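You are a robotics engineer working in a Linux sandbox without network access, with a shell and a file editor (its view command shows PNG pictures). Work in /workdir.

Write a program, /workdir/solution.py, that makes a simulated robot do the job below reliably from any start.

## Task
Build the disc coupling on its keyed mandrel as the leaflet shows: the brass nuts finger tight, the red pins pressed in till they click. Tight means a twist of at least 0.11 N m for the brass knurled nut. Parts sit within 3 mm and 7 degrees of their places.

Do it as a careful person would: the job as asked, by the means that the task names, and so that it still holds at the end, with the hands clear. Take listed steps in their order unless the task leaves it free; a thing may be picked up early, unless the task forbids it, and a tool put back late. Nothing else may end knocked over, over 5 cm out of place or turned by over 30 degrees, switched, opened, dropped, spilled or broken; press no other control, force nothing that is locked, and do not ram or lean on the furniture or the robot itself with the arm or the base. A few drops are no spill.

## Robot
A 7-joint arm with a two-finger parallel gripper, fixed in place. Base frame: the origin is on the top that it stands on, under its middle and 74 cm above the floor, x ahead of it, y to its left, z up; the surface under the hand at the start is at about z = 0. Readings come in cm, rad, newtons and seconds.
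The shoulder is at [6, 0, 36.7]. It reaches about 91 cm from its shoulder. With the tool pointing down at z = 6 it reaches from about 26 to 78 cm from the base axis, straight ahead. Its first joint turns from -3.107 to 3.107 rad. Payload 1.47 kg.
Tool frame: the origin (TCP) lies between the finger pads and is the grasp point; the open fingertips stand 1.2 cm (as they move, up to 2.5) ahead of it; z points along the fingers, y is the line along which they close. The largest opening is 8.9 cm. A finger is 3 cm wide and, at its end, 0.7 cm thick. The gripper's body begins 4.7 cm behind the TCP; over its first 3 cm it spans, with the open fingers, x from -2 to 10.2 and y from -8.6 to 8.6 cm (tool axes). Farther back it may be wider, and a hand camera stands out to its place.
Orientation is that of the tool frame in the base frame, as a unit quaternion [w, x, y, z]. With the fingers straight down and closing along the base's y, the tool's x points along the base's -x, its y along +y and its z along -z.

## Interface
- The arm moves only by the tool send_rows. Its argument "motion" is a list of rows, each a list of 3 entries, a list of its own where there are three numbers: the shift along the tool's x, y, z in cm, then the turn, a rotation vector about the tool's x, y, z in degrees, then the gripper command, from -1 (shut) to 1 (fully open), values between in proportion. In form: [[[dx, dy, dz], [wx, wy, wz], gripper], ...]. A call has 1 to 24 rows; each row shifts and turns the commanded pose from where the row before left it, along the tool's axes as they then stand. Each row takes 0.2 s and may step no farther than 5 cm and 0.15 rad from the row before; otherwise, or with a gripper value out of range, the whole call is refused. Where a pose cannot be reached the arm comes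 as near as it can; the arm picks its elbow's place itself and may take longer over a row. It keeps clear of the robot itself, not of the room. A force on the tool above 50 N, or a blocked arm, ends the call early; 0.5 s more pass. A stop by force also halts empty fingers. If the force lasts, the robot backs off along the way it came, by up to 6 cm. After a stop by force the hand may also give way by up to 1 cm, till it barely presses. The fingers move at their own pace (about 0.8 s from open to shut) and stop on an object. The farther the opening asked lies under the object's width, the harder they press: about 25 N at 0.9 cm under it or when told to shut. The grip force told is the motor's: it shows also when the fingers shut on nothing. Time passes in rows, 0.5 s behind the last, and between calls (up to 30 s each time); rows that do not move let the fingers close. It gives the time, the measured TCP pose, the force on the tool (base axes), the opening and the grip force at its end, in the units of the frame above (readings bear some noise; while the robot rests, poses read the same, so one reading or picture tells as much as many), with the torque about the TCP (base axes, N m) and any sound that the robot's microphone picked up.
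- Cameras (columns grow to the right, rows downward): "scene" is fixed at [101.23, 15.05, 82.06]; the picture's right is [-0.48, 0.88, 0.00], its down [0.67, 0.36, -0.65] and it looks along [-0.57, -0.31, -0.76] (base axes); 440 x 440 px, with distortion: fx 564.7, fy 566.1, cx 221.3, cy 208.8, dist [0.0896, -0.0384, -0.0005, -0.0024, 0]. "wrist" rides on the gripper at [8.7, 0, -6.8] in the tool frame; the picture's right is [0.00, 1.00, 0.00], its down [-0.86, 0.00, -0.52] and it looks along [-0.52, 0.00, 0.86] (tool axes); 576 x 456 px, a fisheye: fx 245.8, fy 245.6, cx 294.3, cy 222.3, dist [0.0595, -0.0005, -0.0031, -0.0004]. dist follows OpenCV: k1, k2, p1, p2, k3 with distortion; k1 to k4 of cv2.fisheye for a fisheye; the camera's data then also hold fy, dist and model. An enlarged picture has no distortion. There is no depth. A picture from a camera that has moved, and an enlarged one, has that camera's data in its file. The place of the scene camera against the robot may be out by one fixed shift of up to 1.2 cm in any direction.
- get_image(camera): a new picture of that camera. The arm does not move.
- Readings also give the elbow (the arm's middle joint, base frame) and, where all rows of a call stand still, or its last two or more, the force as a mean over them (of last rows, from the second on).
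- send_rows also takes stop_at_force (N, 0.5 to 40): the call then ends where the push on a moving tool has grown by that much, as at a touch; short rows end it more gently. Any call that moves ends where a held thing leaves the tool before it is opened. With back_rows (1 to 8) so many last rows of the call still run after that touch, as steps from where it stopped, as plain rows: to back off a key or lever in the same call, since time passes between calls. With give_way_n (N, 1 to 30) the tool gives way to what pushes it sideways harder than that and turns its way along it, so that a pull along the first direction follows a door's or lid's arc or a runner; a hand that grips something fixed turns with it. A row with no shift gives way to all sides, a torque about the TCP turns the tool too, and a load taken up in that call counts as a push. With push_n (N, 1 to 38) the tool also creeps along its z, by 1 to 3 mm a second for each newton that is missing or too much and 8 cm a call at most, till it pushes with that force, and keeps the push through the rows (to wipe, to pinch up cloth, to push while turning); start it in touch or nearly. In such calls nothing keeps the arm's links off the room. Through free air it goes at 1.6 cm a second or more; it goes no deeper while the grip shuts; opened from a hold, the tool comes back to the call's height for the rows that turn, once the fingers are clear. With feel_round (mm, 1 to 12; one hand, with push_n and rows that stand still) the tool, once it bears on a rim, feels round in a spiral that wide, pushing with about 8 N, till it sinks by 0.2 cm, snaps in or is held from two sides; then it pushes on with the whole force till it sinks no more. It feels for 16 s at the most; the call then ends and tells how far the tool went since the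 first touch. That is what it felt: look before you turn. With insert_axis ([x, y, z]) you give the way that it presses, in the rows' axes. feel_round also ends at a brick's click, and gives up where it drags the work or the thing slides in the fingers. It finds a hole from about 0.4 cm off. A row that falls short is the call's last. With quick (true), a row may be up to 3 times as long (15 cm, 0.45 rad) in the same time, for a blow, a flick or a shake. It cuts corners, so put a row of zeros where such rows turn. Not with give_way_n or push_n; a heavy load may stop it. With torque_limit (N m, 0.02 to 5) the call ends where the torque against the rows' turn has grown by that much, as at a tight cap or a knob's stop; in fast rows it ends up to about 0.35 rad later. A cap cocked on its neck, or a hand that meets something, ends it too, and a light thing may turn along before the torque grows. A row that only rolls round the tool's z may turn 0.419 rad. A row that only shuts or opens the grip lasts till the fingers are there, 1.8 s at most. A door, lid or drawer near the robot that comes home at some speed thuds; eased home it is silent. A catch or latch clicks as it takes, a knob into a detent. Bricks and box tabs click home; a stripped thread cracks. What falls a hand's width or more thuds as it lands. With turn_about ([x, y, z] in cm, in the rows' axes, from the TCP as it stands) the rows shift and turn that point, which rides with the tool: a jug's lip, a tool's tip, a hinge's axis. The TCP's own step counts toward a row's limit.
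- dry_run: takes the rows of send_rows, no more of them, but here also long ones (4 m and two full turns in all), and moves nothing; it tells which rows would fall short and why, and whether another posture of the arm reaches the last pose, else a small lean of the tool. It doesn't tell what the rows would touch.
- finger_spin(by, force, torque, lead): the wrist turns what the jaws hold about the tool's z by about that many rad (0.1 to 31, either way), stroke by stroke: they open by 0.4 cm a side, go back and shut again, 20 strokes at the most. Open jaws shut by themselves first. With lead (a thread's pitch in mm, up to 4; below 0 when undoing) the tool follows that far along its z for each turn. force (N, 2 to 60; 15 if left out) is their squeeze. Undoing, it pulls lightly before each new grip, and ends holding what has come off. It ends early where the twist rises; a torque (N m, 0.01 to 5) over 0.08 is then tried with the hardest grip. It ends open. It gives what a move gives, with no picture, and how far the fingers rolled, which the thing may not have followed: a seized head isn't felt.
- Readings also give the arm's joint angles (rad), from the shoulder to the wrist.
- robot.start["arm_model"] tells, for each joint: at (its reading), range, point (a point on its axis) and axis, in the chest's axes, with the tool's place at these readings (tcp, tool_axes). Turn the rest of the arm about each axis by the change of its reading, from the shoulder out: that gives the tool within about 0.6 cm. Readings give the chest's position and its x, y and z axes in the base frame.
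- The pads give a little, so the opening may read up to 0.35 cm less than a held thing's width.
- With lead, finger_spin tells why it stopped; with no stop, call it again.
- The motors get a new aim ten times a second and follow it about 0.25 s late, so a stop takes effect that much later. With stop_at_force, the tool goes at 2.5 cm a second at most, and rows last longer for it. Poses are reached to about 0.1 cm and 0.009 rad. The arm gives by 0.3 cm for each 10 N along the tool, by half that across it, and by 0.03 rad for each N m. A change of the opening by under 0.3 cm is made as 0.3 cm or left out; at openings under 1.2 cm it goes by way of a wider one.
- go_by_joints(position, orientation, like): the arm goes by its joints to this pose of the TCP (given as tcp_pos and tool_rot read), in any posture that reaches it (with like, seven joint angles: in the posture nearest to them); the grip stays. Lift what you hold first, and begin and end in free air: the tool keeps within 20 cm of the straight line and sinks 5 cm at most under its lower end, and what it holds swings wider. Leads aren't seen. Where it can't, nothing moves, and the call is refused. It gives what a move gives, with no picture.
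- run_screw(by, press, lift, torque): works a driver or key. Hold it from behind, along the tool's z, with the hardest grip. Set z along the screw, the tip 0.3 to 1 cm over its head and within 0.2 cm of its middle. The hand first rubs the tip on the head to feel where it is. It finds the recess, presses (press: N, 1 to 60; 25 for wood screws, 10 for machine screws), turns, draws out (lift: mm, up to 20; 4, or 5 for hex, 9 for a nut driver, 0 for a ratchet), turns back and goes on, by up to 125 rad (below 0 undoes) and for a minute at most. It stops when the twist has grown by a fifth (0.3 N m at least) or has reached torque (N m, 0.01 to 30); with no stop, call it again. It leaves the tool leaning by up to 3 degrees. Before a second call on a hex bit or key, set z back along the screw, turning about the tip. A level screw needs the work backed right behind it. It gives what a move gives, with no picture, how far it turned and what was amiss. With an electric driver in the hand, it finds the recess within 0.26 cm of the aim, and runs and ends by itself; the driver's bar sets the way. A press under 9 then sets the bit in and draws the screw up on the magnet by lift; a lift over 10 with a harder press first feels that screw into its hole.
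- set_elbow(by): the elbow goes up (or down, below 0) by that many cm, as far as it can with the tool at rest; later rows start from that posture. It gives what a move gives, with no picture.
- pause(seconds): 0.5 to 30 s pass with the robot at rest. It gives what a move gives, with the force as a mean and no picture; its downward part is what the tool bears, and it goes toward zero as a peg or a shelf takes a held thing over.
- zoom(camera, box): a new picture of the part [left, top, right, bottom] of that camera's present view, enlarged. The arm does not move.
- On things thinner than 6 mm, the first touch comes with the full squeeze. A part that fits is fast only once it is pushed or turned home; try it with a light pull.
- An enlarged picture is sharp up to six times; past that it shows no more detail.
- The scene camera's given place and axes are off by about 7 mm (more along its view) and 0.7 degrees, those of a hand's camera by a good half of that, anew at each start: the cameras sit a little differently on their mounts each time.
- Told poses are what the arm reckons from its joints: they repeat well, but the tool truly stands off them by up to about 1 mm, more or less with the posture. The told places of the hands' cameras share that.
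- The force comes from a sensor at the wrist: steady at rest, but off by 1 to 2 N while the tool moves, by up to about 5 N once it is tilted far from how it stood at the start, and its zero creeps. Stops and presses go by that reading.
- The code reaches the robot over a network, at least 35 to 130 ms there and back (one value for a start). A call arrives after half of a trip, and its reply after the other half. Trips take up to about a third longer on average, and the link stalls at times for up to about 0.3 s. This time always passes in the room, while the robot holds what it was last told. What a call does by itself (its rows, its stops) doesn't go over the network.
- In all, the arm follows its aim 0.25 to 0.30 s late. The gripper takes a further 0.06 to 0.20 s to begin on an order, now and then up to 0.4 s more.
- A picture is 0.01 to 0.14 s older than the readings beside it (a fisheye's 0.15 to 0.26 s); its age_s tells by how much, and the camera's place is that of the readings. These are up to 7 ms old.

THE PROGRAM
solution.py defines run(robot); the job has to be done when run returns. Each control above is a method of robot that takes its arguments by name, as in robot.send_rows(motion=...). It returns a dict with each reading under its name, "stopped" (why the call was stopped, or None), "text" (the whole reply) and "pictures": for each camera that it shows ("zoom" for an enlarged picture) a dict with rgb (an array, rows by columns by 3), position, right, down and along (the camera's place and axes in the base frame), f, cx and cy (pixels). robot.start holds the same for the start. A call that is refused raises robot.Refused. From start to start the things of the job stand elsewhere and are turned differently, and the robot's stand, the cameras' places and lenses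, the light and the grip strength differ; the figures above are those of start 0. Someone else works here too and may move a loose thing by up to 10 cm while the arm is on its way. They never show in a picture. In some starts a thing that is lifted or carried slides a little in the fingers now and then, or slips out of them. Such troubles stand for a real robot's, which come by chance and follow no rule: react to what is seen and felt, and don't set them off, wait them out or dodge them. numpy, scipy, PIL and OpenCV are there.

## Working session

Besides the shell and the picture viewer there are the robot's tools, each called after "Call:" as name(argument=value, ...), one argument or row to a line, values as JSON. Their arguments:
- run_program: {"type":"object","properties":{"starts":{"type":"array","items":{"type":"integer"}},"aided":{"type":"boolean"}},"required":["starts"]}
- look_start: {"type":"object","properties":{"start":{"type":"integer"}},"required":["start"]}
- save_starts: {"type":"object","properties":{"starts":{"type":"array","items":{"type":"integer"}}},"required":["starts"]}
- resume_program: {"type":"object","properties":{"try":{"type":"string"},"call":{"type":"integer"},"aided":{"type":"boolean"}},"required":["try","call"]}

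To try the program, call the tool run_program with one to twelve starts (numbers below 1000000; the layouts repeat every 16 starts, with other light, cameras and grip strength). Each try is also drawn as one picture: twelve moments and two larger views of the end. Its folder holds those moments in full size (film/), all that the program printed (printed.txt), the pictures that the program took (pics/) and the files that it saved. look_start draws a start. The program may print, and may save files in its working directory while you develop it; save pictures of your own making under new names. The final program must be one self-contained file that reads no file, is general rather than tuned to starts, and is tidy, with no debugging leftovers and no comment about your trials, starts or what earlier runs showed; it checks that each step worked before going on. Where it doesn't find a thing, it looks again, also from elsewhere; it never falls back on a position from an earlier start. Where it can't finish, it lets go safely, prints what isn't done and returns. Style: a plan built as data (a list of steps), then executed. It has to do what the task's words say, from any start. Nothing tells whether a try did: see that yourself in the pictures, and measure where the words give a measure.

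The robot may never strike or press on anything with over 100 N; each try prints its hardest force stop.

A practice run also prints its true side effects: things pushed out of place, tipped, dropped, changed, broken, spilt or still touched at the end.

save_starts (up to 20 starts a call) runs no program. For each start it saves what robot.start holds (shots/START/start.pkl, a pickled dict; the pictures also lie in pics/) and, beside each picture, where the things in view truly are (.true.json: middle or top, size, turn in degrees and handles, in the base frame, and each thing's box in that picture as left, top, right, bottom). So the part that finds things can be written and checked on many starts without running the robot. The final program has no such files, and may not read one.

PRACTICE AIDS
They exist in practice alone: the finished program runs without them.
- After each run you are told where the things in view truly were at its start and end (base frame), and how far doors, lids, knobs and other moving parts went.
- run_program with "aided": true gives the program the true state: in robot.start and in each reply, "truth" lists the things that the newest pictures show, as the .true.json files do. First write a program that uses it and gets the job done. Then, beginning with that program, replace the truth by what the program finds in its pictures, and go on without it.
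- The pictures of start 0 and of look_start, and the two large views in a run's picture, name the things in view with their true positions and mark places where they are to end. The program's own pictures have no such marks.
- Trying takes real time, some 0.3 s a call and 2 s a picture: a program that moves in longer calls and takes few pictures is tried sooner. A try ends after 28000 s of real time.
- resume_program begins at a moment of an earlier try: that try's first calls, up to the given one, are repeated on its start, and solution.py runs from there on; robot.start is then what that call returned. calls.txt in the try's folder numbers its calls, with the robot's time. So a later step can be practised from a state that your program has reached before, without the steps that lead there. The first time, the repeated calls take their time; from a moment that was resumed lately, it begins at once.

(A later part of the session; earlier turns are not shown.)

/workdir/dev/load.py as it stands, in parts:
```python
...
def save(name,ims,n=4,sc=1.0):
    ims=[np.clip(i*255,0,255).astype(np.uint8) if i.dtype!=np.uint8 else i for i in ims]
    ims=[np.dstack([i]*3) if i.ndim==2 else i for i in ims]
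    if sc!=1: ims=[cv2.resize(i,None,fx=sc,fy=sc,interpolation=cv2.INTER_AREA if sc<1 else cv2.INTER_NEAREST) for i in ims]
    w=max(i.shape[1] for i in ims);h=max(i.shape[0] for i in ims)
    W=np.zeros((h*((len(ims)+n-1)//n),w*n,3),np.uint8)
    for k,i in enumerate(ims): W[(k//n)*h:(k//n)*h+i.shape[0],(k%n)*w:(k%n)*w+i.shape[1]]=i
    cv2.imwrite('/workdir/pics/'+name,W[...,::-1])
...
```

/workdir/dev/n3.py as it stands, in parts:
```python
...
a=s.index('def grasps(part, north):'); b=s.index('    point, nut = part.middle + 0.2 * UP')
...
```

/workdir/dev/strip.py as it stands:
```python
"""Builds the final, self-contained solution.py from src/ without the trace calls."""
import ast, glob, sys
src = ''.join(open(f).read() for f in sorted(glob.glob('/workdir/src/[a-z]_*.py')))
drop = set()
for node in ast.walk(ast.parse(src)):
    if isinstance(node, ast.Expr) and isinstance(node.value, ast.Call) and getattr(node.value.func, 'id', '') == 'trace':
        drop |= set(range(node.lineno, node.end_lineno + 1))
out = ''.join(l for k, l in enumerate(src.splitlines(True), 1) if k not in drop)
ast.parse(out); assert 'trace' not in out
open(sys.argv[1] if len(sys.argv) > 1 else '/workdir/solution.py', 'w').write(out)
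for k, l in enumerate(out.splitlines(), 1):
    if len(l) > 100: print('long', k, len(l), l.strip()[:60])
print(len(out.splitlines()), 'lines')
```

Call:
run_program(
  starts=[0,12],
  aided=true,
)

```text
start 0: the program ran to its end; ended at 203 s after 133 calls; force stops 0; side effects: none; picture: runs/041_start0/film.png
truly, at the start (base frame, cm): studded hub middle [63.6, -8.5, 2.5], turned 88.0 degrees; bushed flex ring middle [57.0, -25.6, 0.7], turned -80.0 degrees; drilled hub middle [47.5, -6.1, 1.4], turned 27.0 degrees; spacer bush middle [42.7, -32.2, 0.5], turned 118.0 degrees; spacer bush middle [44.6, 3.2, 0.5], turned -95.0 degrees; spacer bush middle [42.3, -21.0, 0.5], turned 80.0 degrees; brass knurled nut middle [76.4, -12.6, 0.8], turned -104.0 degrees; red drive pin middle [32.2, -26.3, 0.7], turned 155.0 degrees; brass knurled nut middle [70.0, -35.3, 0.8], turned 101.0 degrees; red drive pin middle [25.3, -21.2, 0.7], turned 12.0 degrees; brass knurled nut middle [56.0, -3.0, 0.8], turned -37.0 degrees; red drive pin middle [37.1, -23.4, 0.7], turned 121.0 degrees; nut block middle [71.5, -17.8, 0.5], turned -180.0 degrees; pin block middle [23.2, -28.3, 1.2], turned -170.0 degrees
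truly, at the end (base frame, cm): studded hub middle [47.6, -16.3, 3.5], turned -179.0 degrees; bushed flex ring middle [57.0, -25.6, 0.7], turned -80.0 degrees; drilled hub middle [47.5, -6.1, 1.4], turned 27.0 degrees; spacer bush middle [42.7, -32.2, 0.5], turned 118.0 degrees; spacer bush middle [44.6, 3.2, 0.5], turned -95.0 degrees; spacer bush middle [42.3, -21.0, 0.5], turned 80.0 degrees; brass knurled nut middle [76.4, -12.6, 0.8], turned -104.0 degrees; red drive pin middle [32.2, -26.3, 0.7], turned 155.0 degrees; brass knurled nut middle [70.0, -35.3, 0.8], turned 101.0 degrees; red drive pin middle [25.3, -21.2, 0.7], turned 12.0 degrees; brass knurled nut middle [56.0, -3.0, 0.8], turned -37.0 degrees; red drive pin middle [37.1, -23.4, 0.7], turned 121.0 degrees; nut block middle [71.5, -17.8, 0.5], turned -180.0 degrees; pin block middle [23.2, -28.3, 1.2], turned -170.0 degrees; cylinder barrel middle [82.0, -17.8, 3.2], turned -180.0 degrees; leaflet middle [38.2, -49.0, 13.3], turned -174.0 degrees
fit the studded hub: test drop
cpu 57.6 calls 134 MB 265

start 12: the program ran to its end; ended at 194 s after 130 calls; force stops 0; side effects: none; picture: runs/041_start12/film.png
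truly, at the start (base frame, cm): studded hub middle [54.3, 13.6, 2.5], turned -115.0 degrees; bushed flex ring middle [57.4, -1.7, 0.7], turned -43.0 degrees; drilled hub middle [30.1, 17.5, 1.4], turned 172.0 degrees; spacer bush middle [24.8, -1.0, 0.5], turned -110.0 degrees; spacer bush middle [31.2, -1.1, 0.5], turned 50.0 degrees; spacer bush middle [26.1, 8.8, 0.5], turned -42.0 degrees; brass knurled nut middle [46.1, 5.6, 0.8], turned 77.0 degrees; red drive pin middle [18.4, 23.2, 0.7], turned -148.0 degrees; brass knurled nut middle [56.6, 30.2, 0.8], turned -104.0 degrees; red drive pin middle [27.2, -6.6, 0.7], turned -159.0 degrees; brass knurled nut middle [36.4, 4.9, 0.8], turned -160.0 degrees; red drive pin middle [39.8, 24.8, 0.7], turned 58.0 degrees; pin block middle [18.5, 12.2, 1.2], turned 180.0 degrees; nut block middle [66.5, 12.2, 0.5], turned -180.0 degrees
truly, at the end (base frame, cm): studded hub middle [42.5, 13.7, 3.5], turned -180.0 degrees; bushed flex ring middle [57.4, -1.7, 0.7], turned -43.0 degrees; drilled hub middle [30.1, 17.5, 1.4], turned 172.0 degrees; spacer bush middle [31.2, -1.1, 0.5], turned 50.0 degrees; spacer bush middle [26.1, 8.8, 0.5], turned -42.0 degrees; brass knurled nut middle [46.1, 5.6, 0.8], turned 77.0 degrees; red drive pin middle [18.4, 23.2, 0.7], turned -148.0 degrees; brass knurled nut middle [56.6, 30.2, 0.8], turned -104.0 degrees; red drive pin middle [27.2, -6.6, 0.7], turned -159.0 degrees; brass knurled nut middle [36.4, 4.9, 0.8], turned -160.0 degrees; red drive pin middle [39.8, 24.8, 0.7], turned 58.0 degrees; pin block middle [18.5, 12.2, 1.2], turned 180.0 degrees; nut block middle [66.5, 12.2, 0.5], turned -180.0 degrees; leaflet middle [50.2, -21.7, 13.3], turned -175.0 degrees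; cylinder barrel middle [77.0, 12.2, 3.2], turned -180.0 degrees
fit the studded hub: test drop
cpu 56.0 calls 131 MB 259
```

```bash
cd /workdir; python dev/strip.py; python -c "import solution"; rm -rf __pycache__; cp -r src src_v7; cp solution.py dev/final_v7.py; diff dev/final_v6.py solution.py
```

```text
2559 lines
1134a1135,1141
> def locate_cocked(hub, shots, others):
>     """Fits a hub that may hang askew with its foot on the mandrel."""
>     ranges = {0: (0, 0.25), 2: (0.8, 0.4), 5: (15 * DEG, 5 * DEG),
>               3: (20 * DEG, 4 * DEG), 4: (20 * DEG, 4 * DEG)}
>     return locate(hub.body, shots, ranges, [0.1, 0.1, 0.8, 0.2, 0.2, 0.3], others, count=2)
> 
> 
1137,1142c1144,1159
<     fits = []
<     for tilt in STANCES[kind]:
<         count = 12 if tilt % INVERTED else 1 if kind in WAIST else 4
<         fits += [locate_loose(resting(kind, place, heading, tilt), shots[:1], others,
<                               0.6 if kind in WAIST else 2.4, 15 * DEG, 1)
<                  for heading in np.arange(count) * 30 * DEG]
---
>     pose, quality = best_fit([resting(kind, place, heading, tilt) for tilt in STANCES[kind]
>                               for heading in headings_to_try(kind, tilt)], shots, others)
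>     keyed = "hub" in kind and not Part(kind, pose).tilt
>     return Fit(turn_to_keyway(pose, shots) if keyed else pose, quality)
> 
> 
> def headings_to_try(kind, tilt):
>     count = 12 if tilt % INVERTED else 1 if kind in WAIST else 4
>     return (np.arange(count) - count // 2) * 30 * DEG
> 
> 
> def best_fit(guesses, shots, others):
>     """Fits a part that rests roughly as one of the guesses has it."""
>     kind = guesses[0].kind
>     fits = [locate_loose(guess, shots[:1], others, 0.6 if kind in WAIST else 2.4, 15 * DEG, 1)
>             for guess in guesses]
1148,1150c1165
<     pose, quality = max(fits, key=lambda fit: fit.quality)
<     keyed = "hub" in kind and not Part(kind, pose).tilt
<     return Fit(turn_to_keyway(pose, shots) if keyed else pose, quality)
---
>     return max(fits, key=lambda fit: fit.quality)
1317a1333,1355
>     def is_next(self, kind):
>         """Whether a part of this kind is the next to go on the stack."""
>         order = [kind for kind, joint in JOINTS.items() for _ in joint.angles]
>         return [kind] == order[len(self.built):][:1]
> 
>     def dropped_on(self, kind, slot, shot):
>         """How well a part that has dropped onto its guide fits the picture, and that part."""
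>         place, joint = self.seat(kind, slot), JOINTS[kind]
>         guesses = [Part(kind, raised(place, rise) @ turn(z=heading)) for rise, heading
>                    in product((joint.release, joint.entry), headings_to_try(kind, 0))]
>         others = self.bodies_near(place)
>         fits = [locate_cocked(guess, [shot], others) for guess in guesses if kind in FLANGES]
>         pose, quality = max(fits or [best_fit(guesses, [shot], others)],
>                             key=lambda fit: fit.quality)
>         threaded = gap(pose, place) < (0.5 if kind in WAIST else 1.5)
>         return quality * threaded, Part(kind, pose, slot)
> 
>     def is_home(self, part):
>         """Whether a large part has gone all the way on, the right way round."""
>         off = inverse(self.seat(part.kind, part.slot)) @ part.pose
>         return (part.kind not in WAIST and off[2, 3] < 0.3
>                 and abs(wrap(yaw_of(off), THIRD)) < 10 * DEG)
> 
1916a1955,1969
>     def finds_on_stack(self, kind):
>         """Whether a part has dropped onto its guide; unless it is home, it is to be taken anew."""
>         bench = self.bench
>         highest = Part(kind, raised(bench.seat(kind, 0), JOINTS[kind].entry))
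>         for _ in self.sides(bench.mandrel.middle):
>             shot = self.sight([*bench.guides(kind), highest])
>             for slot in bench.free_slots(kind, self.arm.model.shoulder):
>                 quality, part = bench.dropped_on(kind, slot, shot)
>                 if quality > 0.6:
>                     home = bench.is_home(part)
>                     part.pose = bench.seat(kind, slot) if home else part.pose
>                     (bench.built if home else bench.loose).append(part)
>                     return True
>         return False
> 
1925c1978,1979
<                 self.seek(kind, close_ups, least)
---
>                 if not (self.bench.is_next(kind) and self.finds_on_stack(kind)):
>                     self.seek(kind, close_ups, least)
2425c2479
<         arm, hub = self.arm, self.bench.guides("red pin")[0]
---
>         arm, top = self.arm, self.bench.guides("red pin")
2427,2428c2481,2482
<             home = self.hover(hub, 2.3, (4.8, 3.8))
<             play = self.bench.play(hub.pose)
---
>             home = self.hover(top[0], 2.3, (4.8, 3.8))
>             play = self.bench.play(self.fit_stack(top, [self.sight(top)]))
2439c2493,2494
<         """Frees the hand and, if a part has gone astray, finds out anew what lies where."""
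---
>         """Frees the hand; looks round anew if a part is lost or a hub's keyway is in doubt."""
>         in_doubt = isinstance(setback, Missing) or self.load and self.load.kind in FLANGES
2444,2446c2499,2501
<         except Missing as loss:
<             setback = loss
<         if isinstance(setback, Missing):
---
>         except Missing:
>             in_doubt = True
>         if in_doubt:
```

Call:
run_program(
  starts=[3008,3009,3010,3011,3012,3013,3014,3015],
)

```text
start 3008: the program ran to its end; ended at 1804 s after 900 calls; force stops 0; side effects: none; picture: runs/042_start3008/film.png
truly, at the start (base frame, cm): studded hub middle [63.6, -8.5, 2.5], turned 88.0 degrees; bushed flex ring middle [57.0, -25.6, 0.7], turned -80.0 degrees; drilled hub middle [47.5, -6.1, 1.4], turned 27.0 degrees; spacer bush middle [42.7, -32.2, 0.5], turned 118.0 degrees; spacer bush middle [44.6, 3.2, 0.5], turned -95.0 degrees; spacer bush middle [42.3, -21.0, 0.5], turned 80.0 degrees; brass knurled nut middle [76.4, -12.6, 0.8], turned -104.0 degrees; red drive pin middle [32.2, -26.3, 0.7], turned 155.0 degrees; brass knurled nut middle [70.0, -35.3, 0.8], turned 101.0 degrees; red drive pin middle [25.3, -21.2, 0.7], turned 12.0 degrees; brass knurled nut middle [56.0, -3.0, 0.8], turned -37.0 degrees; red drive pin middle [37.1, -23.4, 0.7], turned 121.0 degrees
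truly, at the end (base frame, cm): studded hub middle [47.5, -16.3, 3.5], turned -180.0 degrees; bushed flex ring middle [47.5, -15.3, 5.4], turned -60.0 degrees; drilled hub middle [47.5, -14.4, 7.5], turned -180.0 degrees; spacer bush middle [50.8, -13.4, 4.3], turned 119.0 degrees; spacer bush middle [47.5, -19.2, 4.3], turned -156.0 degrees; brass knurled nut middle [50.8, -13.4, 5.9], turned -58.0 degrees; red drive pin middle [50.8, -17.3, 6.6], turned -3.0 degrees; brass knurled nut middle [44.2, -13.4, 5.9], turned 37.0 degrees; red drive pin middle [47.5, -11.5, 6.6], turned 139.0 degrees; brass knurled nut middle [47.5, -19.1, 5.9], turned -129.0 degrees; red drive pin middle [44.2, -17.2, 6.6], turned -102.0 degrees; nut block middle [71.5, -17.8, 0.5], turned -180.0 degrees; pin block middle [23.2, -28.3, 1.2], turned -170.0 degrees; leaflet middle [38.2, -49.0, 13.3], turned -174.0 degrees; cylinder barrel middle [82.0, -17.8, 3.2], turned -180.0 degrees
start brass nut 1: the fingers did not close on the brass nut
start brass nut 3: the brass nut has slipped out of the fingers
start brass nut 3: the brass nut has slipped out of the fingers
insert red pin 1: the red pin has slipped out of the fingers
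insert red pin 1: the arm was stopped on its way: the held thing left the tool; the commanded pose is now the measured one
insert red pin 3: the red pin has been let go of and has to be found anew
insert red pin 3: the red pin has slipped out of the fingers

start 3009: the program ran to its end; ended at 1321 s after 612 calls; force stops 0; side effects: none; picture: runs/042_start3009/film.png
truly, at the start (base frame, cm): studded hub middle [32.5, -49.4, 2.5], turned 148.0 degrees; bushed flex ring middle [21.4, -66.1, 0.7], turned -47.0 degrees; drilled hub middle [10.5, -44.5, 1.4], turned -121.0 degrees; spacer bush middle [8.2, -32.5, 0.5], turned 69.0 degrees; spacer bush middle [23.6, -36.6, 0.5], turned -132.0 degrees; spacer bush middle [26.6, -56.8, 0.5], turned 15.0 degrees; brass knurled nut middle [33.7, -36.2, 0.8], turned 47.0 degrees; red drive pin middle [11.8, -29.8, 0.7], turned -123.0 degrees; brass knurled nut middle [38.2, -40.8, 0.8], turned -30.0 degrees; red drive pin middle [5.5, -57.0, 0.7], turned -51.0 degrees; brass knurled nut middle [12.8, -63.6, 0.8], turned 4.0 degrees; red drive pin middle [19.8, -33.7, 0.7], turned -127.0 degrees; pin block middle [4.0, -29.2, 1.2], turned 135.0 degrees; leaflet middle [-0.2, -71.9, 13.3], turned 141.0 degrees; nut block middle [38.0, -63.1, 0.5], turned 135.0 degrees
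truly, at the end (base frame, cm): studded hub middle [22.1, -45.1, 3.5], turned 136.0 degrees; bushed flex ring middle [22.8, -44.4, 5.4], turned 15.0 degrees; drilled hub middle [23.4, -43.7, 7.5], turned 136.0 degrees; spacer bush middle [26.4, -45.3, 4.3], turned 102.0 degrees; spacer bush middle [20.1, -47.1, 4.3], turned -16.0 degrees; brass knurled nut middle [26.4, -45.4, 5.9], turned 49.0 degrees; red drive pin middle [19.1, -43.4, 6.6], turned -175.0 degrees; brass knurled nut middle [20.1, -47.1, 5.9], turned -120.0 degrees; red drive pin middle [23.8, -48.0, 6.6], turned -59.0 degrees; brass knurled nut middle [21.7, -40.7, 5.9], turned -85.0 degrees; red drive pin middle [25.4, -41.7, 6.6], turned 8.0 degrees; pin block middle [4.0, -29.2, 1.2], turned 135.0 degrees; nut block middle [38.0, -63.1, 0.5], turned 135.0 degrees; leaflet middle [-0.2, -71.9, 13.3], turned 141.0 degrees; cylinder barrel middle [45.4, -70.6, 3.2], turned 135.0 degrees
fit spacer bush 1: the fingers did not close on the spacer bush
fit spacer bush 1: the arm was stopped on its way: the held thing left the tool; the commanded pose is now the measured one

start 3010: the program ran to its end; ended at 1228 s after 576 calls; force stops 0; side effects: none; picture: runs/042_start3010/film.png
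truly, at the start (base frame, cm): studded hub middle [43.8, -28.0, 2.5], turned 48.0 degrees; bushed flex ring middle [39.1, -47.8, 0.7], turned -23.0 degrees; drilled hub middle [27.7, -14.1, 1.4], turned -140.0 degrees; spacer bush middle [47.0, -19.5, 0.5], turned 64.0 degrees; spacer bush middle [24.9, -27.9, 0.5], turned -75.0 degrees; spacer bush middle [33.0, -18.3, 0.5], turned -111.0 degrees; brass knurled nut middle [23.0, -39.7, 0.8], turned -128.0 degrees; red drive pin middle [43.0, -6.9, 0.7], turned 125.0 degrees; brass knurled nut middle [63.9, -34.1, 0.8], turned -142.0 degrees; red drive pin middle [30.2, -40.0, 0.7], turned -64.0 degrees; brass knurled nut middle [32.5, -31.0, 0.8], turned 148.0 degrees; red drive pin middle [24.1, -23.4, 0.7], turned 57.0 degrees; pin block middle [18.2, -8.0, 1.2], turned 135.0 degrees
truly, at the end (base frame, cm): studded hub middle [36.3, -23.9, 3.5], turned 135.0 degrees; bushed flex ring middle [37.0, -23.2, 5.4], turned 15.0 degrees; drilled hub middle [37.6, -22.5, 7.5], turned 135.0 degrees; spacer bush middle [40.6, -24.2, 4.3], turned -47.0 degrees; brass knurled nut middle [36.0, -19.5, 5.9], turned 158.0 degrees; red drive pin middle [38.0, -26.8, 6.6], turned -46.0 degrees; brass knurled nut middle [34.3, -25.9, 5.9], turned 127.0 degrees; red drive pin middle [39.6, -20.5, 6.6], turned 15.0 degrees; brass knurled nut middle [40.6, -24.2, 5.9], turned 179.0 degrees; red drive pin middle [33.3, -22.2, 6.6], turned -178.0 degrees; pin block middle [18.2, -8.0, 1.2], turned 135.0 degrees; nut block middle [52.1, -41.9, 0.5], turned 135.0 degrees; leaflet middle [16.0, -53.2, 13.3], turned 139.0 degrees; cylinder barrel middle [59.6, -49.3, 3.2], turned 135.0 degrees

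start 3011: the program ran to its end; ended at 1270 s after 595 calls; force stops 0; side effects: none; picture: runs/042_start3011/film.png
truly, at the start (base frame, cm): studded hub middle [55.7, -22.3, 2.5], turned 141.0 degrees; bushed flex ring middle [40.5, -41.4, 0.7], turned -121.0 degrees; drilled hub middle [43.7, -7.0, 1.4], turned -101.0 degrees; spacer bush middle [27.8, -5.3, 0.5], turned 170.0 degrees; spacer bush middle [34.7, -22.3, 0.5], turned 138.0 degrees; spacer bush middle [33.6, 1.1, 0.5], turned 162.0 degrees; brass knurled nut middle [28.4, -12.0, 0.8], turned -27.0 degrees; red drive pin middle [39.4, -29.0, 0.7], turned -65.0 degrees; brass knurled nut middle [30.6, -31.4, 0.8], turned 17.0 degrees; red drive pin middle [26.0, -17.5, 0.7], turned 57.0 degrees; brass knurled nut middle [65.3, -40.5, 0.8], turned 90.0 degrees; red drive pin middle [19.4, -17.8, 0.7], turned -8.0 degrees; pin block middle [21.7, -4.4, 1.2], turned 135.0 degrees
truly, at the end (base frame, cm): studded hub middle [39.7, -20.3, 3.5], turned 135.0 degrees; bushed flex ring middle [40.4, -19.7, 5.4], turned -105.0 degrees; drilled hub middle [41.1, -19.0, 7.5], turned 135.0 degrees; brass knurled nut middle [44.1, -20.7, 5.9], turned -44.0 degrees; red drive pin middle [36.8, -18.7, 6.6], turned -176.0 degrees; brass knurled nut middle [37.7, -22.4, 5.9], turned 77.0 degrees; red drive pin middle [41.4, -23.3, 6.6], turned -40.0 degrees; brass knurled nut middle [39.4, -16.0, 5.9], turned 118.0 degrees; red drive pin middle [43.1, -17.0, 6.6], turned 41.0 degrees; pin block middle [21.7, -4.4, 1.2], turned 135.0 degrees; nut block middle [55.7, -38.4, 0.5], turned 135.0 degrees; leaflet middle [16.3, -43.3, 13.3], turned 138.0 degrees; cylinder barrel middle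 [63.1, -45.8, 3.2], turned 135.0 degrees

start 3012: the program ran to its end; ended at 1303 s after 543 calls; force stops 0; side effects: none; picture: runs/042_start3012/film.png
truly, at the start (base frame, cm): studded hub middle [41.2, -44.6, 2.5], turned 132.0 degrees; bushed flex ring middle [46.5, -62.7, 0.7], turned -113.0 degrees; drilled hub middle [38.1, -12.5, 1.4], turned -117.0 degrees; spacer bush middle [49.6, -42.3, 0.5], turned -160.0 degrees; spacer bush middle [28.9, -28.0, 0.5], turned 147.0 degrees; spacer bush middle [48.2, -35.6, 0.5], turned 42.0 degrees; brass knurled nut middle [56.7, -29.2, 0.8], turned -12.0 degrees; red drive pin middle [43.2, -19.1, 0.7], turned 137.0 degrees; brass knurled nut middle [32.5, -38.5, 0.8], turned 103.0 degrees; red drive pin middle [27.5, -44.6, 0.7], turned -145.0 degrees; brass knurled nut middle [25.3, -17.6, 0.8], turned 25.0 degrees; red drive pin middle [24.3, -41.1, 0.7], turned -66.0 degrees; pin block middle [18.2, -15.1, 1.2], turned 135.0 degrees
truly, at the end (base frame, cm): studded hub middle [36.2, -31.0, 3.5], turned 135.0 degrees; bushed flex ring middle [36.9, -30.3, 5.4], turned -105.0 degrees; drilled hub middle [37.5, -29.6, 7.5], turned 135.0 degrees; spacer bush middle [40.6, -31.2, 4.3], turned 39.0 degrees; brass knurled nut middle [34.2, -33.0, 5.9], turned 32.0 degrees; red drive pin middle [39.5, -27.6, 6.6], turned 4.0 degrees; brass knurled nut middle [40.6, -31.2, 5.9], turned 135.0 degrees; red drive pin middle [33.2, -29.3, 6.6], turned -173.0 degrees; brass knurled nut middle [35.9, -26.6, 5.9], turned -2.0 degrees; red drive pin middle [37.9, -34.0, 6.6], turned -48.0 degrees; pin block middle [18.2, -15.1, 1.2], turned 135.0 degrees; nut block middle [52.1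, -49.0, 0.5], turned 135.0 degrees; leaflet middle [7.7, -48.8, 13.3], turned 143.0 degrees; cylinder barrel middle [59.5, -56.4, 3.2], turned 135.0 degrees

start 3013: the program ran to its end; ended at 1236 s after 557 calls; force stops 0; side effects: none; picture: runs/042_start3013/film.png
truly, at the start (base frame, cm): studded hub middle [64.7, -21.2, 2.5], turned 13.0 degrees; bushed flex ring middle [44.8, -38.7, 0.7], turned 149.0 degrees; drilled hub middle [31.2, -16.7, 1.4], turned -11.0 degrees; spacer bush middle [53.5, -16.8, 0.5], turned 166.0 degrees; spacer bush middle [43.2, -25.2, 0.5], turned 87.0 degrees; spacer bush middle [27.1, -25.7, 0.5], turned -66.0 degrees; brass knurled nut middle [50.4, -24.5, 0.8], turned -5.0 degrees; red drive pin middle [53.6, -30.1, 0.7], turned -71.0 degrees; brass knurled nut middle [55.0, -3.7, 0.8], turned 83.0 degrees; red drive pin middle [35.1, 8.7, 0.7], turned -160.0 degrees; brass knurled nut middle [36.1, -26.4, 0.8], turned -149.0 degrees; red drive pin middle [19.4, 10.4, 0.7], turned -101.0 degrees; pin block middle [25.2, -0.9, 1.2], turned 135.0 degrees
truly, at the end (base frame, cm): studded hub middle [43.3, -16.8, 3.5], turned 135.0 degrees; bushed flex ring middle [44.0, -16.1, 5.4], turned 135.0 degrees; drilled hub middle [44.6, -15.4, 7.5], turned 135.0 degrees; brass knurled nut middle [41.3, -18.8, 5.9], turned 40.0 degrees; red drive pin middle [45.0, -19.8, 6.6], turned -35.0 degrees; brass knurled nut middle [43.0, -12.5, 5.9], turned 6.0 degrees; red drive pin middle [46.7, -13.4, 6.6], turned 16.0 degrees; brass knurled nut middle [47.6, -17.1, 5.9], turned -134.0 degrees; red drive pin middle [40.3, -15.1, 6.6], turned -89.0 degrees; pin block middle [25.2, -0.9, 1.2],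 turned 135.0 degrees; nut block middle [59.2, -34.8, 0.5], turned 135.0 degrees; cylinder barrel middle [66.6, -42.3, 3.2], turned 135.0 degrees; leaflet middle [22.7, -47.1, 13.3], turned 133.0 degrees
truly, parts that move: teal mailer left inner wall turns from 90 (shut) to 0 (open) degrees: 0 at the start, 0 to 0 on the way, 0 at the end; teal mailer left wall top turns from 90 (shut) to 0 (open) degrees: 0 at the start, 0 to 0 on the way, 0 at the end; teal mailer left outer wall turns from 90 (shut) to 0 (open) degrees: -0 at the start, -0 to -0 on the way, -0 at the end

start 3014: the program ran to its end; ended at 1463 s after 666 calls; force stops 0; side effects: none; picture: runs/042_start3014/film.png
truly, at the start (base frame, cm): studded hub middle [36.9, 63.5, 2.5], turned -175.0 degrees; bushed flex ring middle [12.5, 53.3, 0.7], turned -57.0 degrees; drilled hub middle [19.0, 70.6, 1.4], turned 59.0 degrees; spacer bush middle [25.0, 63.5, 0.5], turned -154.0 degrees; spacer bush middle [30.2, 46.3, 0.5], turned -133.0 degrees; spacer bush middle [19.1, 46.0, 0.5], turned -93.0 degrees; brass knurled nut middle [23.7, 41.7, 0.8], turned 176.0 degrees; red drive pin middle [32.3, 73.1, 0.7], turned -5.0 degrees; brass knurled nut middle [-7.4, 57.3, 0.8], turned 124.0 degrees; red drive pin middle [7.3, 65.9, 0.7], turned 93.0 degrees; brass knurled nut middle [19.1, 34.4, 0.8], turned 6.0 degrees; red drive pin middle [50.2, 67.4, 0.7], turned -65.0 degrees; nut block middle [7.6, 39.8, 0.5], turned 45.0 degrees; cylinder barrel middle [0.1, 32.4, 3.2], turned 45.0 degrees; front cap middle [-3.3, 23.8, 1.6], turned 33.0 degrees
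truly, at the end (base frame, cm): studded hub middle [25.6, 55.7, 3.5], turned 46.0 degrees; bushed flex ring middle [26.3, 55.0, 5.4], turned -75.0 degrees; drilled hub middle [27.0, 54.4, 7.5], turned 45.0 degrees; spacer bush middle [29.9, 56.1, 4.3], turned -161.0 degrees; spacer bush middle [23.6, 57.7, 4.3], turned -62.0 degrees; brass knurled nut middle [29.9, 56.1, 5.9], turned 119.0 degrees; red drive pin middle [27.3, 58.7, 6.6], turned 72.0 degrees; brass knurled nut middle [25.3, 51.4, 5.9], turned 66.0 degrees; red drive pin middle [29.0, 52.3, 6.6], turned -16.0 degrees; brass knurled nut middle [23.6, 57.7, 5.9], turned 39.0 degrees; red drive pin middle [22.6, 54.0, 6.6], turned -115.0 degrees; pin block middle [41.5, 73.8, 1.2], turned 45.0 degrees; nut block middle [7.6, 39.8, 0.5], turned 45.0 degrees; leaflet middle [6.9, 86.7, 13.3], turned 39.0 degrees; cylinder barrel middle [0.1, 32.4, 3.2], turned 45.0 degrees
truly, parts that move: teal mailer left inner wall turns from 90 (shut) to 0 (open) degrees: 0 at the start, 0 to 0 on the way, 0 at the end
insert red pin 2: the fingers did not close on the red pin
press red pin 2: the pin has not clicked home

start 3015: the program ran to its end; ended at 1258 s after 566 calls; force stops 0; side effects: none; picture: runs/042_start3015/film.png
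truly, at the start (base frame, cm): studded hub middle [46.9, -33.5, 2.5], turned 161.0 degrees; bushed flex ring middle [38.6, -47.4, 0.7], turned -177.0 degrees; drilled hub middle [36.8, -13.9, 1.4], turned 168.0 degrees; spacer bush middle [23.8, -2.6, 0.5], turned 78.0 degrees; spacer bush middle [32.8, -23.3, 0.5], turned 9.0 degrees; spacer bush middle [55.6, -21.5, 0.5], turned 58.0 degrees; brass knurled nut middle [56.8, -36.8, 0.8], turned -158.0 degrees; red drive pin middle [24.3, -28.5, 0.7], turned 109.0 degrees; brass knurled nut middle [36.1, -34.9, 0.8], turned 134.0 degrees; red drive pin middle [47.5, -19.6, 0.7], turned -22.0 degrees; brass knurled nut middle [58.1, -31.1, 0.8], turned 89.0 degrees; red drive pin middle [31.4, -38.1, 0.7], turned 12.0 degrees; pin block middle [21.7, -11.5, 1.2], turned 135.0 degrees; nut block middle [55.6, -45.5, 0.5], turned 135.0 degrees
truly, at the end (base frame, cm): studded hub middle [39.7, -27.4, 3.5], turned 134.0 degrees; bushed flex ring middle [40.4, -26.7, 5.4], turned -106.0 degrees; drilled hub middle [41.1, -26.1, 7.5], turned 134.0 degrees; spacer bush middle [44.1, -27.8, 4.3], turned 56.0 degrees; brass knurled nut middle [44.1, -27.8, 5.9], turned 170.0 degrees; red drive pin middle [43.2, -24.1, 6.6], turned 24.0 degrees; brass knurled nut middle [39.5, -23.0, 5.9], turned 131.0 degrees; red drive pin middle [41.3, -30.4, 6.6], turned -69.0 degrees; brass knurled nut middle [37.7, -29.4, 5.9], turned -17.0 degrees; red drive pin middle [36.8, -25.7, 6.6], turned -133.0 degrees; pin block middle [21.7, -11.5, 1.2], turned 135.0 degrees; nut block middle [55.6, -45.5, 0.5], turned 135.0 degrees; leaflet middle [14.9, -53.1, 13.3], turned 133.0 degrees; cylinder barrel middle [63.1, -52.9, 3.2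], turned 135.0 degrees
truly, parts that move: teal mailer left inner wall turns from 90 (shut) to 0 (open) degrees: 0 at the start, 0 to 0 on the way, 0 at the end
```

View /workdir/runs/042_start3008/film.png

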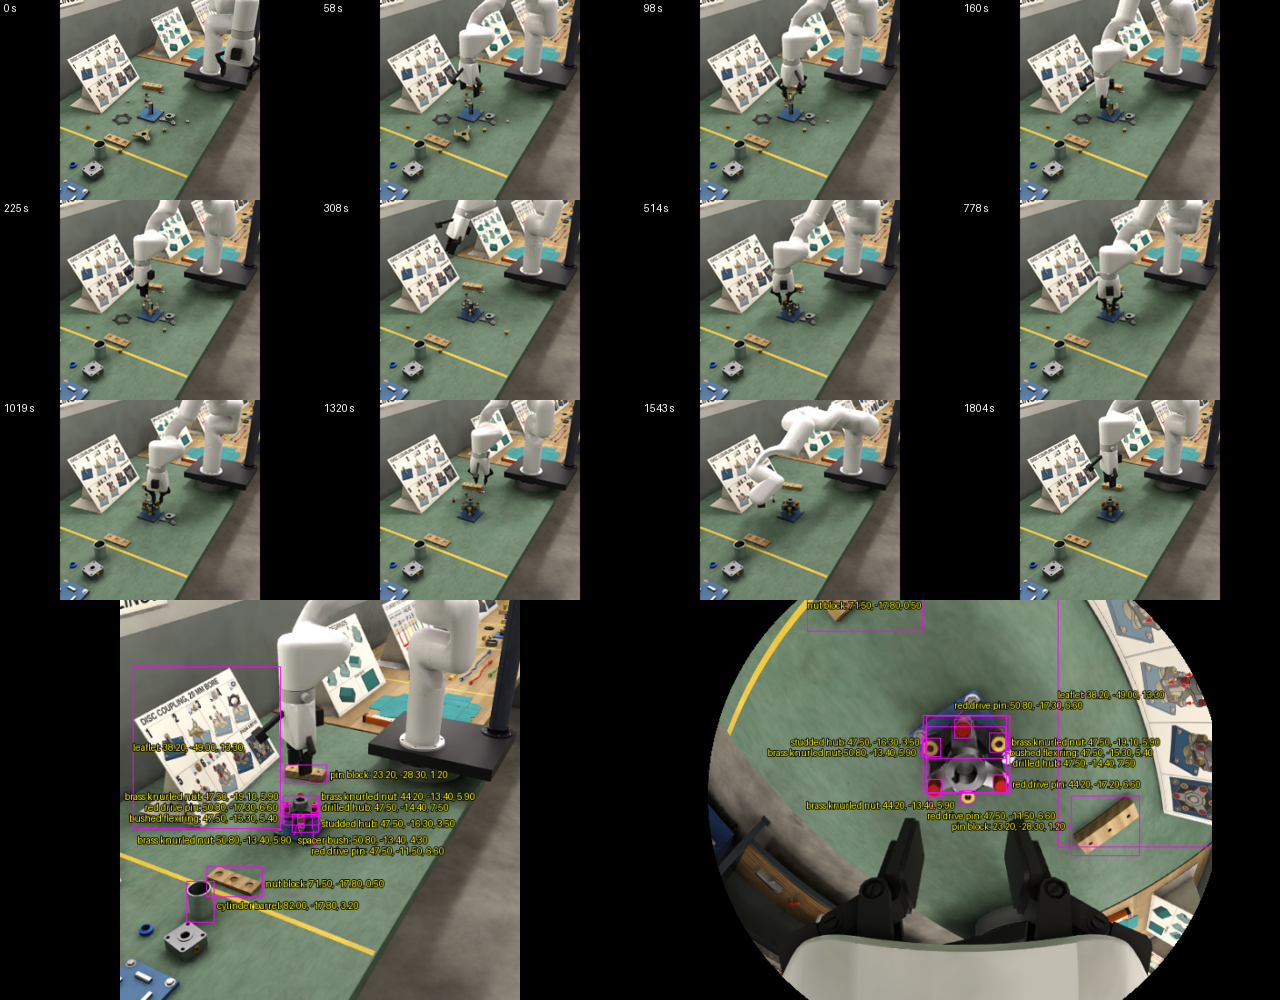

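```bash
cd /workdir; tail -130 runs/042_start3014/calls.txt | awk '{printf "%s:%s:%s ", $1,$2,$4} END {print ""}'; python - <<'E'
from PIL import Image
import glob
fs=sorted(glob.glob('/workdir/runs/042_start3014/pics/*_zoom.png'))[-20:]
o=Image.new('RGB',(5*300,4*300))
for k,f in enumerate(fs): o.paste(Image.open(f).convert('RGB').resize((300,300)),(300*(k%5),300*(k//5)))
o.save('/workdir/pics/a.png'); print([f[-12:-9] for f in fs])
E
```

```text
537:1258.2:send_rows 538:1259.4:pause 539:1259.5:zoom 540:1261.3:send_rows 541:1264.3:go_by_joints 542:1265.4:pause 543:1265.4:zoom 544:1266.7:send_rows 545:1267.5:send_rows 546:1270.7:send_rows 547:1274.3:send_rows 548:1275.7:send_rows 549:1279.0:send_rows 550:1283.5:send_rows 551:1285.2:send_rows 552:1288.2:send_rows 553:1293.5:send_rows 554:1295.2:send_rows 555:1296.0:send_rows 556:1297.1:pause 557:1297.2:zoom 558:1300.3:go_by_joints 559:1301.4:pause 560:1301.5:zoom 561:1304.2:go_by_joints 562:1306.2:go_by_joints 563:1307.3:pause 564:1307.4:zoom 565:1310.5:go_by_joints 566:1312.8:go_by_joints 567:1315.2:go_by_joints 568:1316.3:pause 569:1316.4:zoom 570:1317.7:send_rows 571:1319.5:go_by_joints 572:1320.6:pause 573:1320.7:zoom 574:1321.9:send_rows 575:1322.7:send_rows 576:1326.0:send_rows 577:1330.0:send_rows 578:1331.9:send_rows 579:1333.5:send_rows 580:1334.6:pause 581:1334.7:zoom 582:1338.2:send_rows 583:1340.8:go_by_joints 584:1343.5:go_by_joints 585:1344.6:pause 586:1344.7:zoom 587:1345.0:dry_run 588:1348.3:send_rows 589:1349.1:send_rows 590:1350.5:send_rows 591:1352.3:send_rows 592:1354.4:send_rows 593:1355.5:pause 594:1360.5:go_by_joints 595:1362.1:go_by_joints 596:1363.2:go_by_joints 597:1364.3:pause 598:1367.6:send_rows 599:1368.7:send_rows 600:1369.8:pause 601:1370.9:send_rows 602:1372.9:send_rows 603:1374.9:send_rows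 604:1376.2:go_by_joints 605:1378.5:go_by_joints 606:1380.7:go_by_joints 607:1383.0:go_by_joints 608:1385.3:go_by_joints 609:1386.4:pause 610:1386.5:zoom 611:1386.9:dry_run 612:1389.9:send_rows 613:1391.0:send_rows 614:1392.2:send_rows 615:1393.8:send_rows 616:1395.7:send_rows 617:1396.8:pause 618:1398.3:go_by_joints 619:1400.5:go_by_joints 620:1402.8:go_by_joints 621:1405.1:go_by_joints 622:1406.2:pause 623:1407.3:pause 624:1407.4:zoom 625:1407.8:zoom 626:1410.0:send_rows 627:1411.1:pause 628:1411.2:zoom 629:1411.5:zoom 630:1413.1:send_rows 631:1414.1:send_rows 632:1417.4:send_rows 633:1419.0:send_rows 634:1420.7:send_rows 635:1421.7:pause 636:1421.8:zoom 637:1423.8:send_rows 638:1425.1:go_by_joints 639:1426.6:go_by_joints 640:1427.7:pause 641:1427.8:zoom 642:1428.9:send_rows 643:1430.0:send_rows 644:1433.2:send_rows 645:1437.5:send_rows 646:1440.2:send_rows 647:1441.2:send_rows 648:1442.3:pause 649:1442.4:zoom 650:1444.4:send_rows 651:1446.0:go_by_joints 652:1447.1:pause 653:1447.2:zoom 654:1448.9:zoom 655:1451.0:send_rows 656:1451.8:send_rows 657:1453.1:send_rows 658:1453.9:send_rows 659:1455.2:send_rows 660:1456.5:send_rows 661:1457.3:send_rows 662:1458.5:go_by_joints 663:1459.6:pause 664:1459.7:zoom 665:1460.8:zoom 666:1463.2:send_rows 
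['593', '607', '611', '615', '620', '624', '632', '637', '662', '676', '677', '680', '681', '688', '693', '702', '706', '707', '717', '718']
```

View /workdir/pics/a.png

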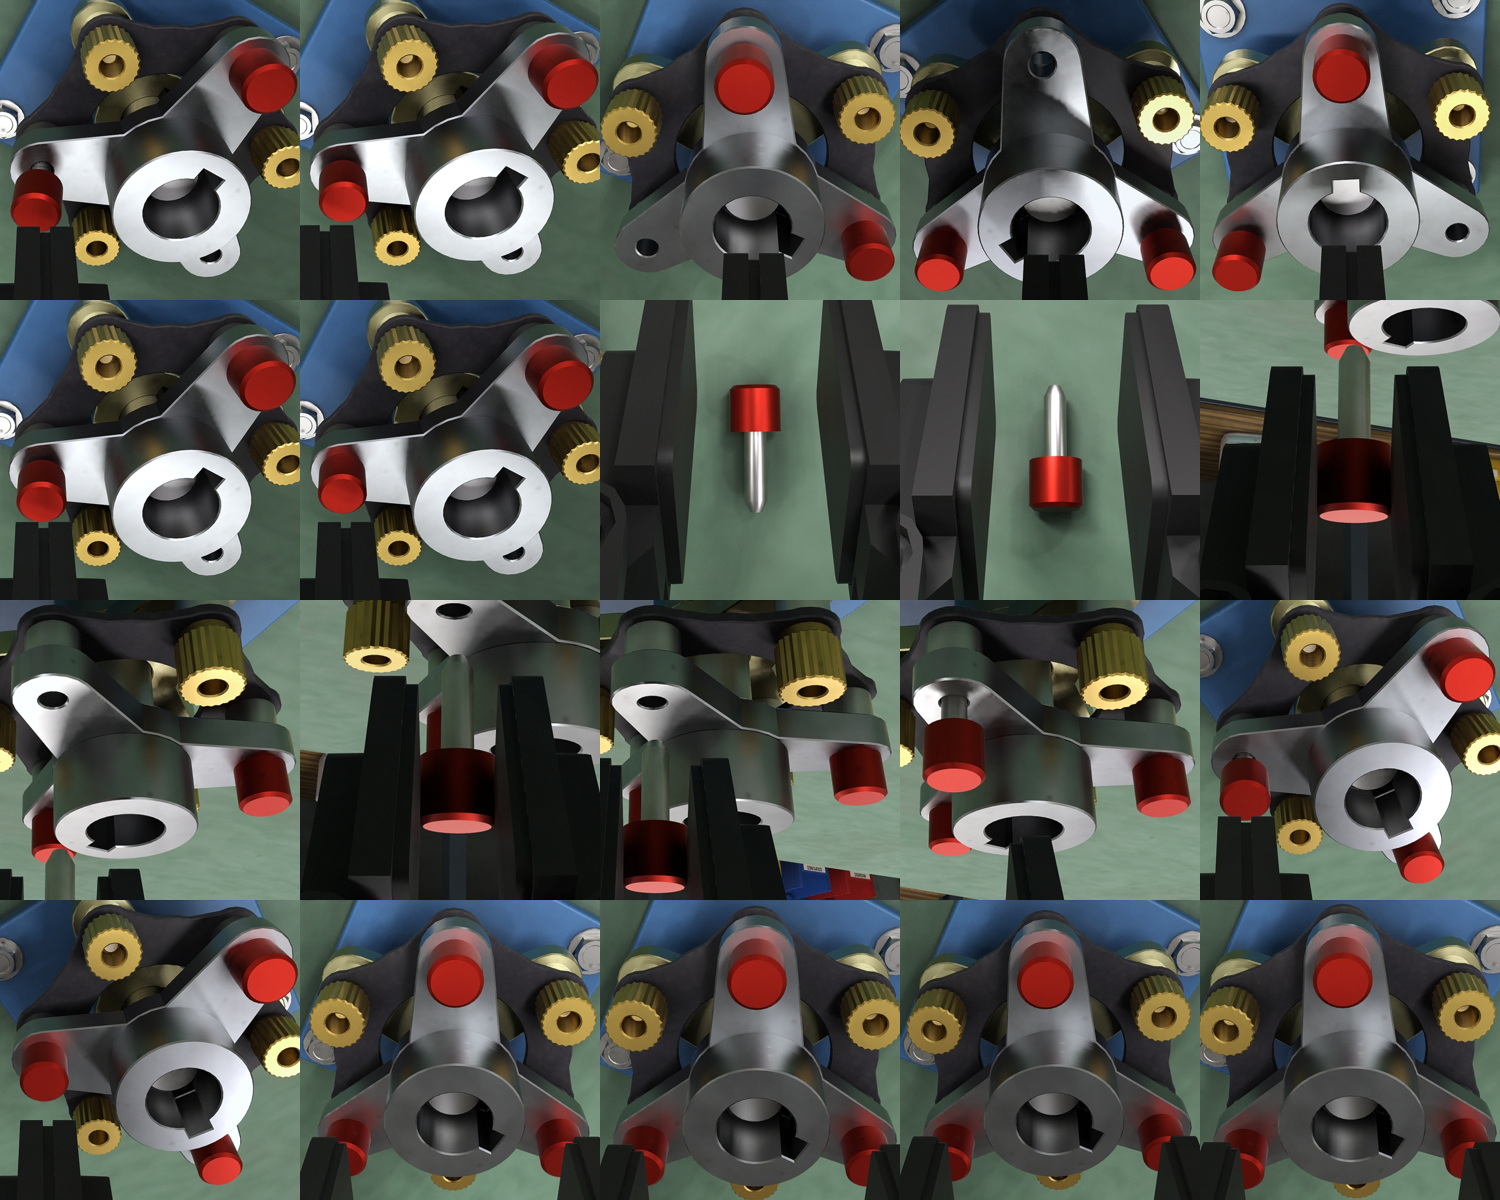

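```bash
cd /workdir && cmp solution.py dev/final_v7.py && echo same && wc solution.py && python -c "import ast;ast.parse(open('solution.py').read());print('ok')" && grep -nE "open\(|truth|imwrite|pickle|start [0-9]|trial" solution.py | head
```

```text
same
  2559  14428 123313 solution.py
ok
1238:        if views and is_open(head):
1258:        if views and is_open(guess[:3, 3]):
1273:        return is_open(place) and not any(part.covers(place) for part in found)
1418:    def is_open(self, place):
1700:        trial = pinch(middle + 0.25 * UP, floor, 1.5, heading, tilt, offset)
1701:        span = span_between_pads(trial, points)
1703:        grasp = pinch(middle + 0.25 * UP + span.mean() * trial.pose[:3, 1], floor, width, heading,
```

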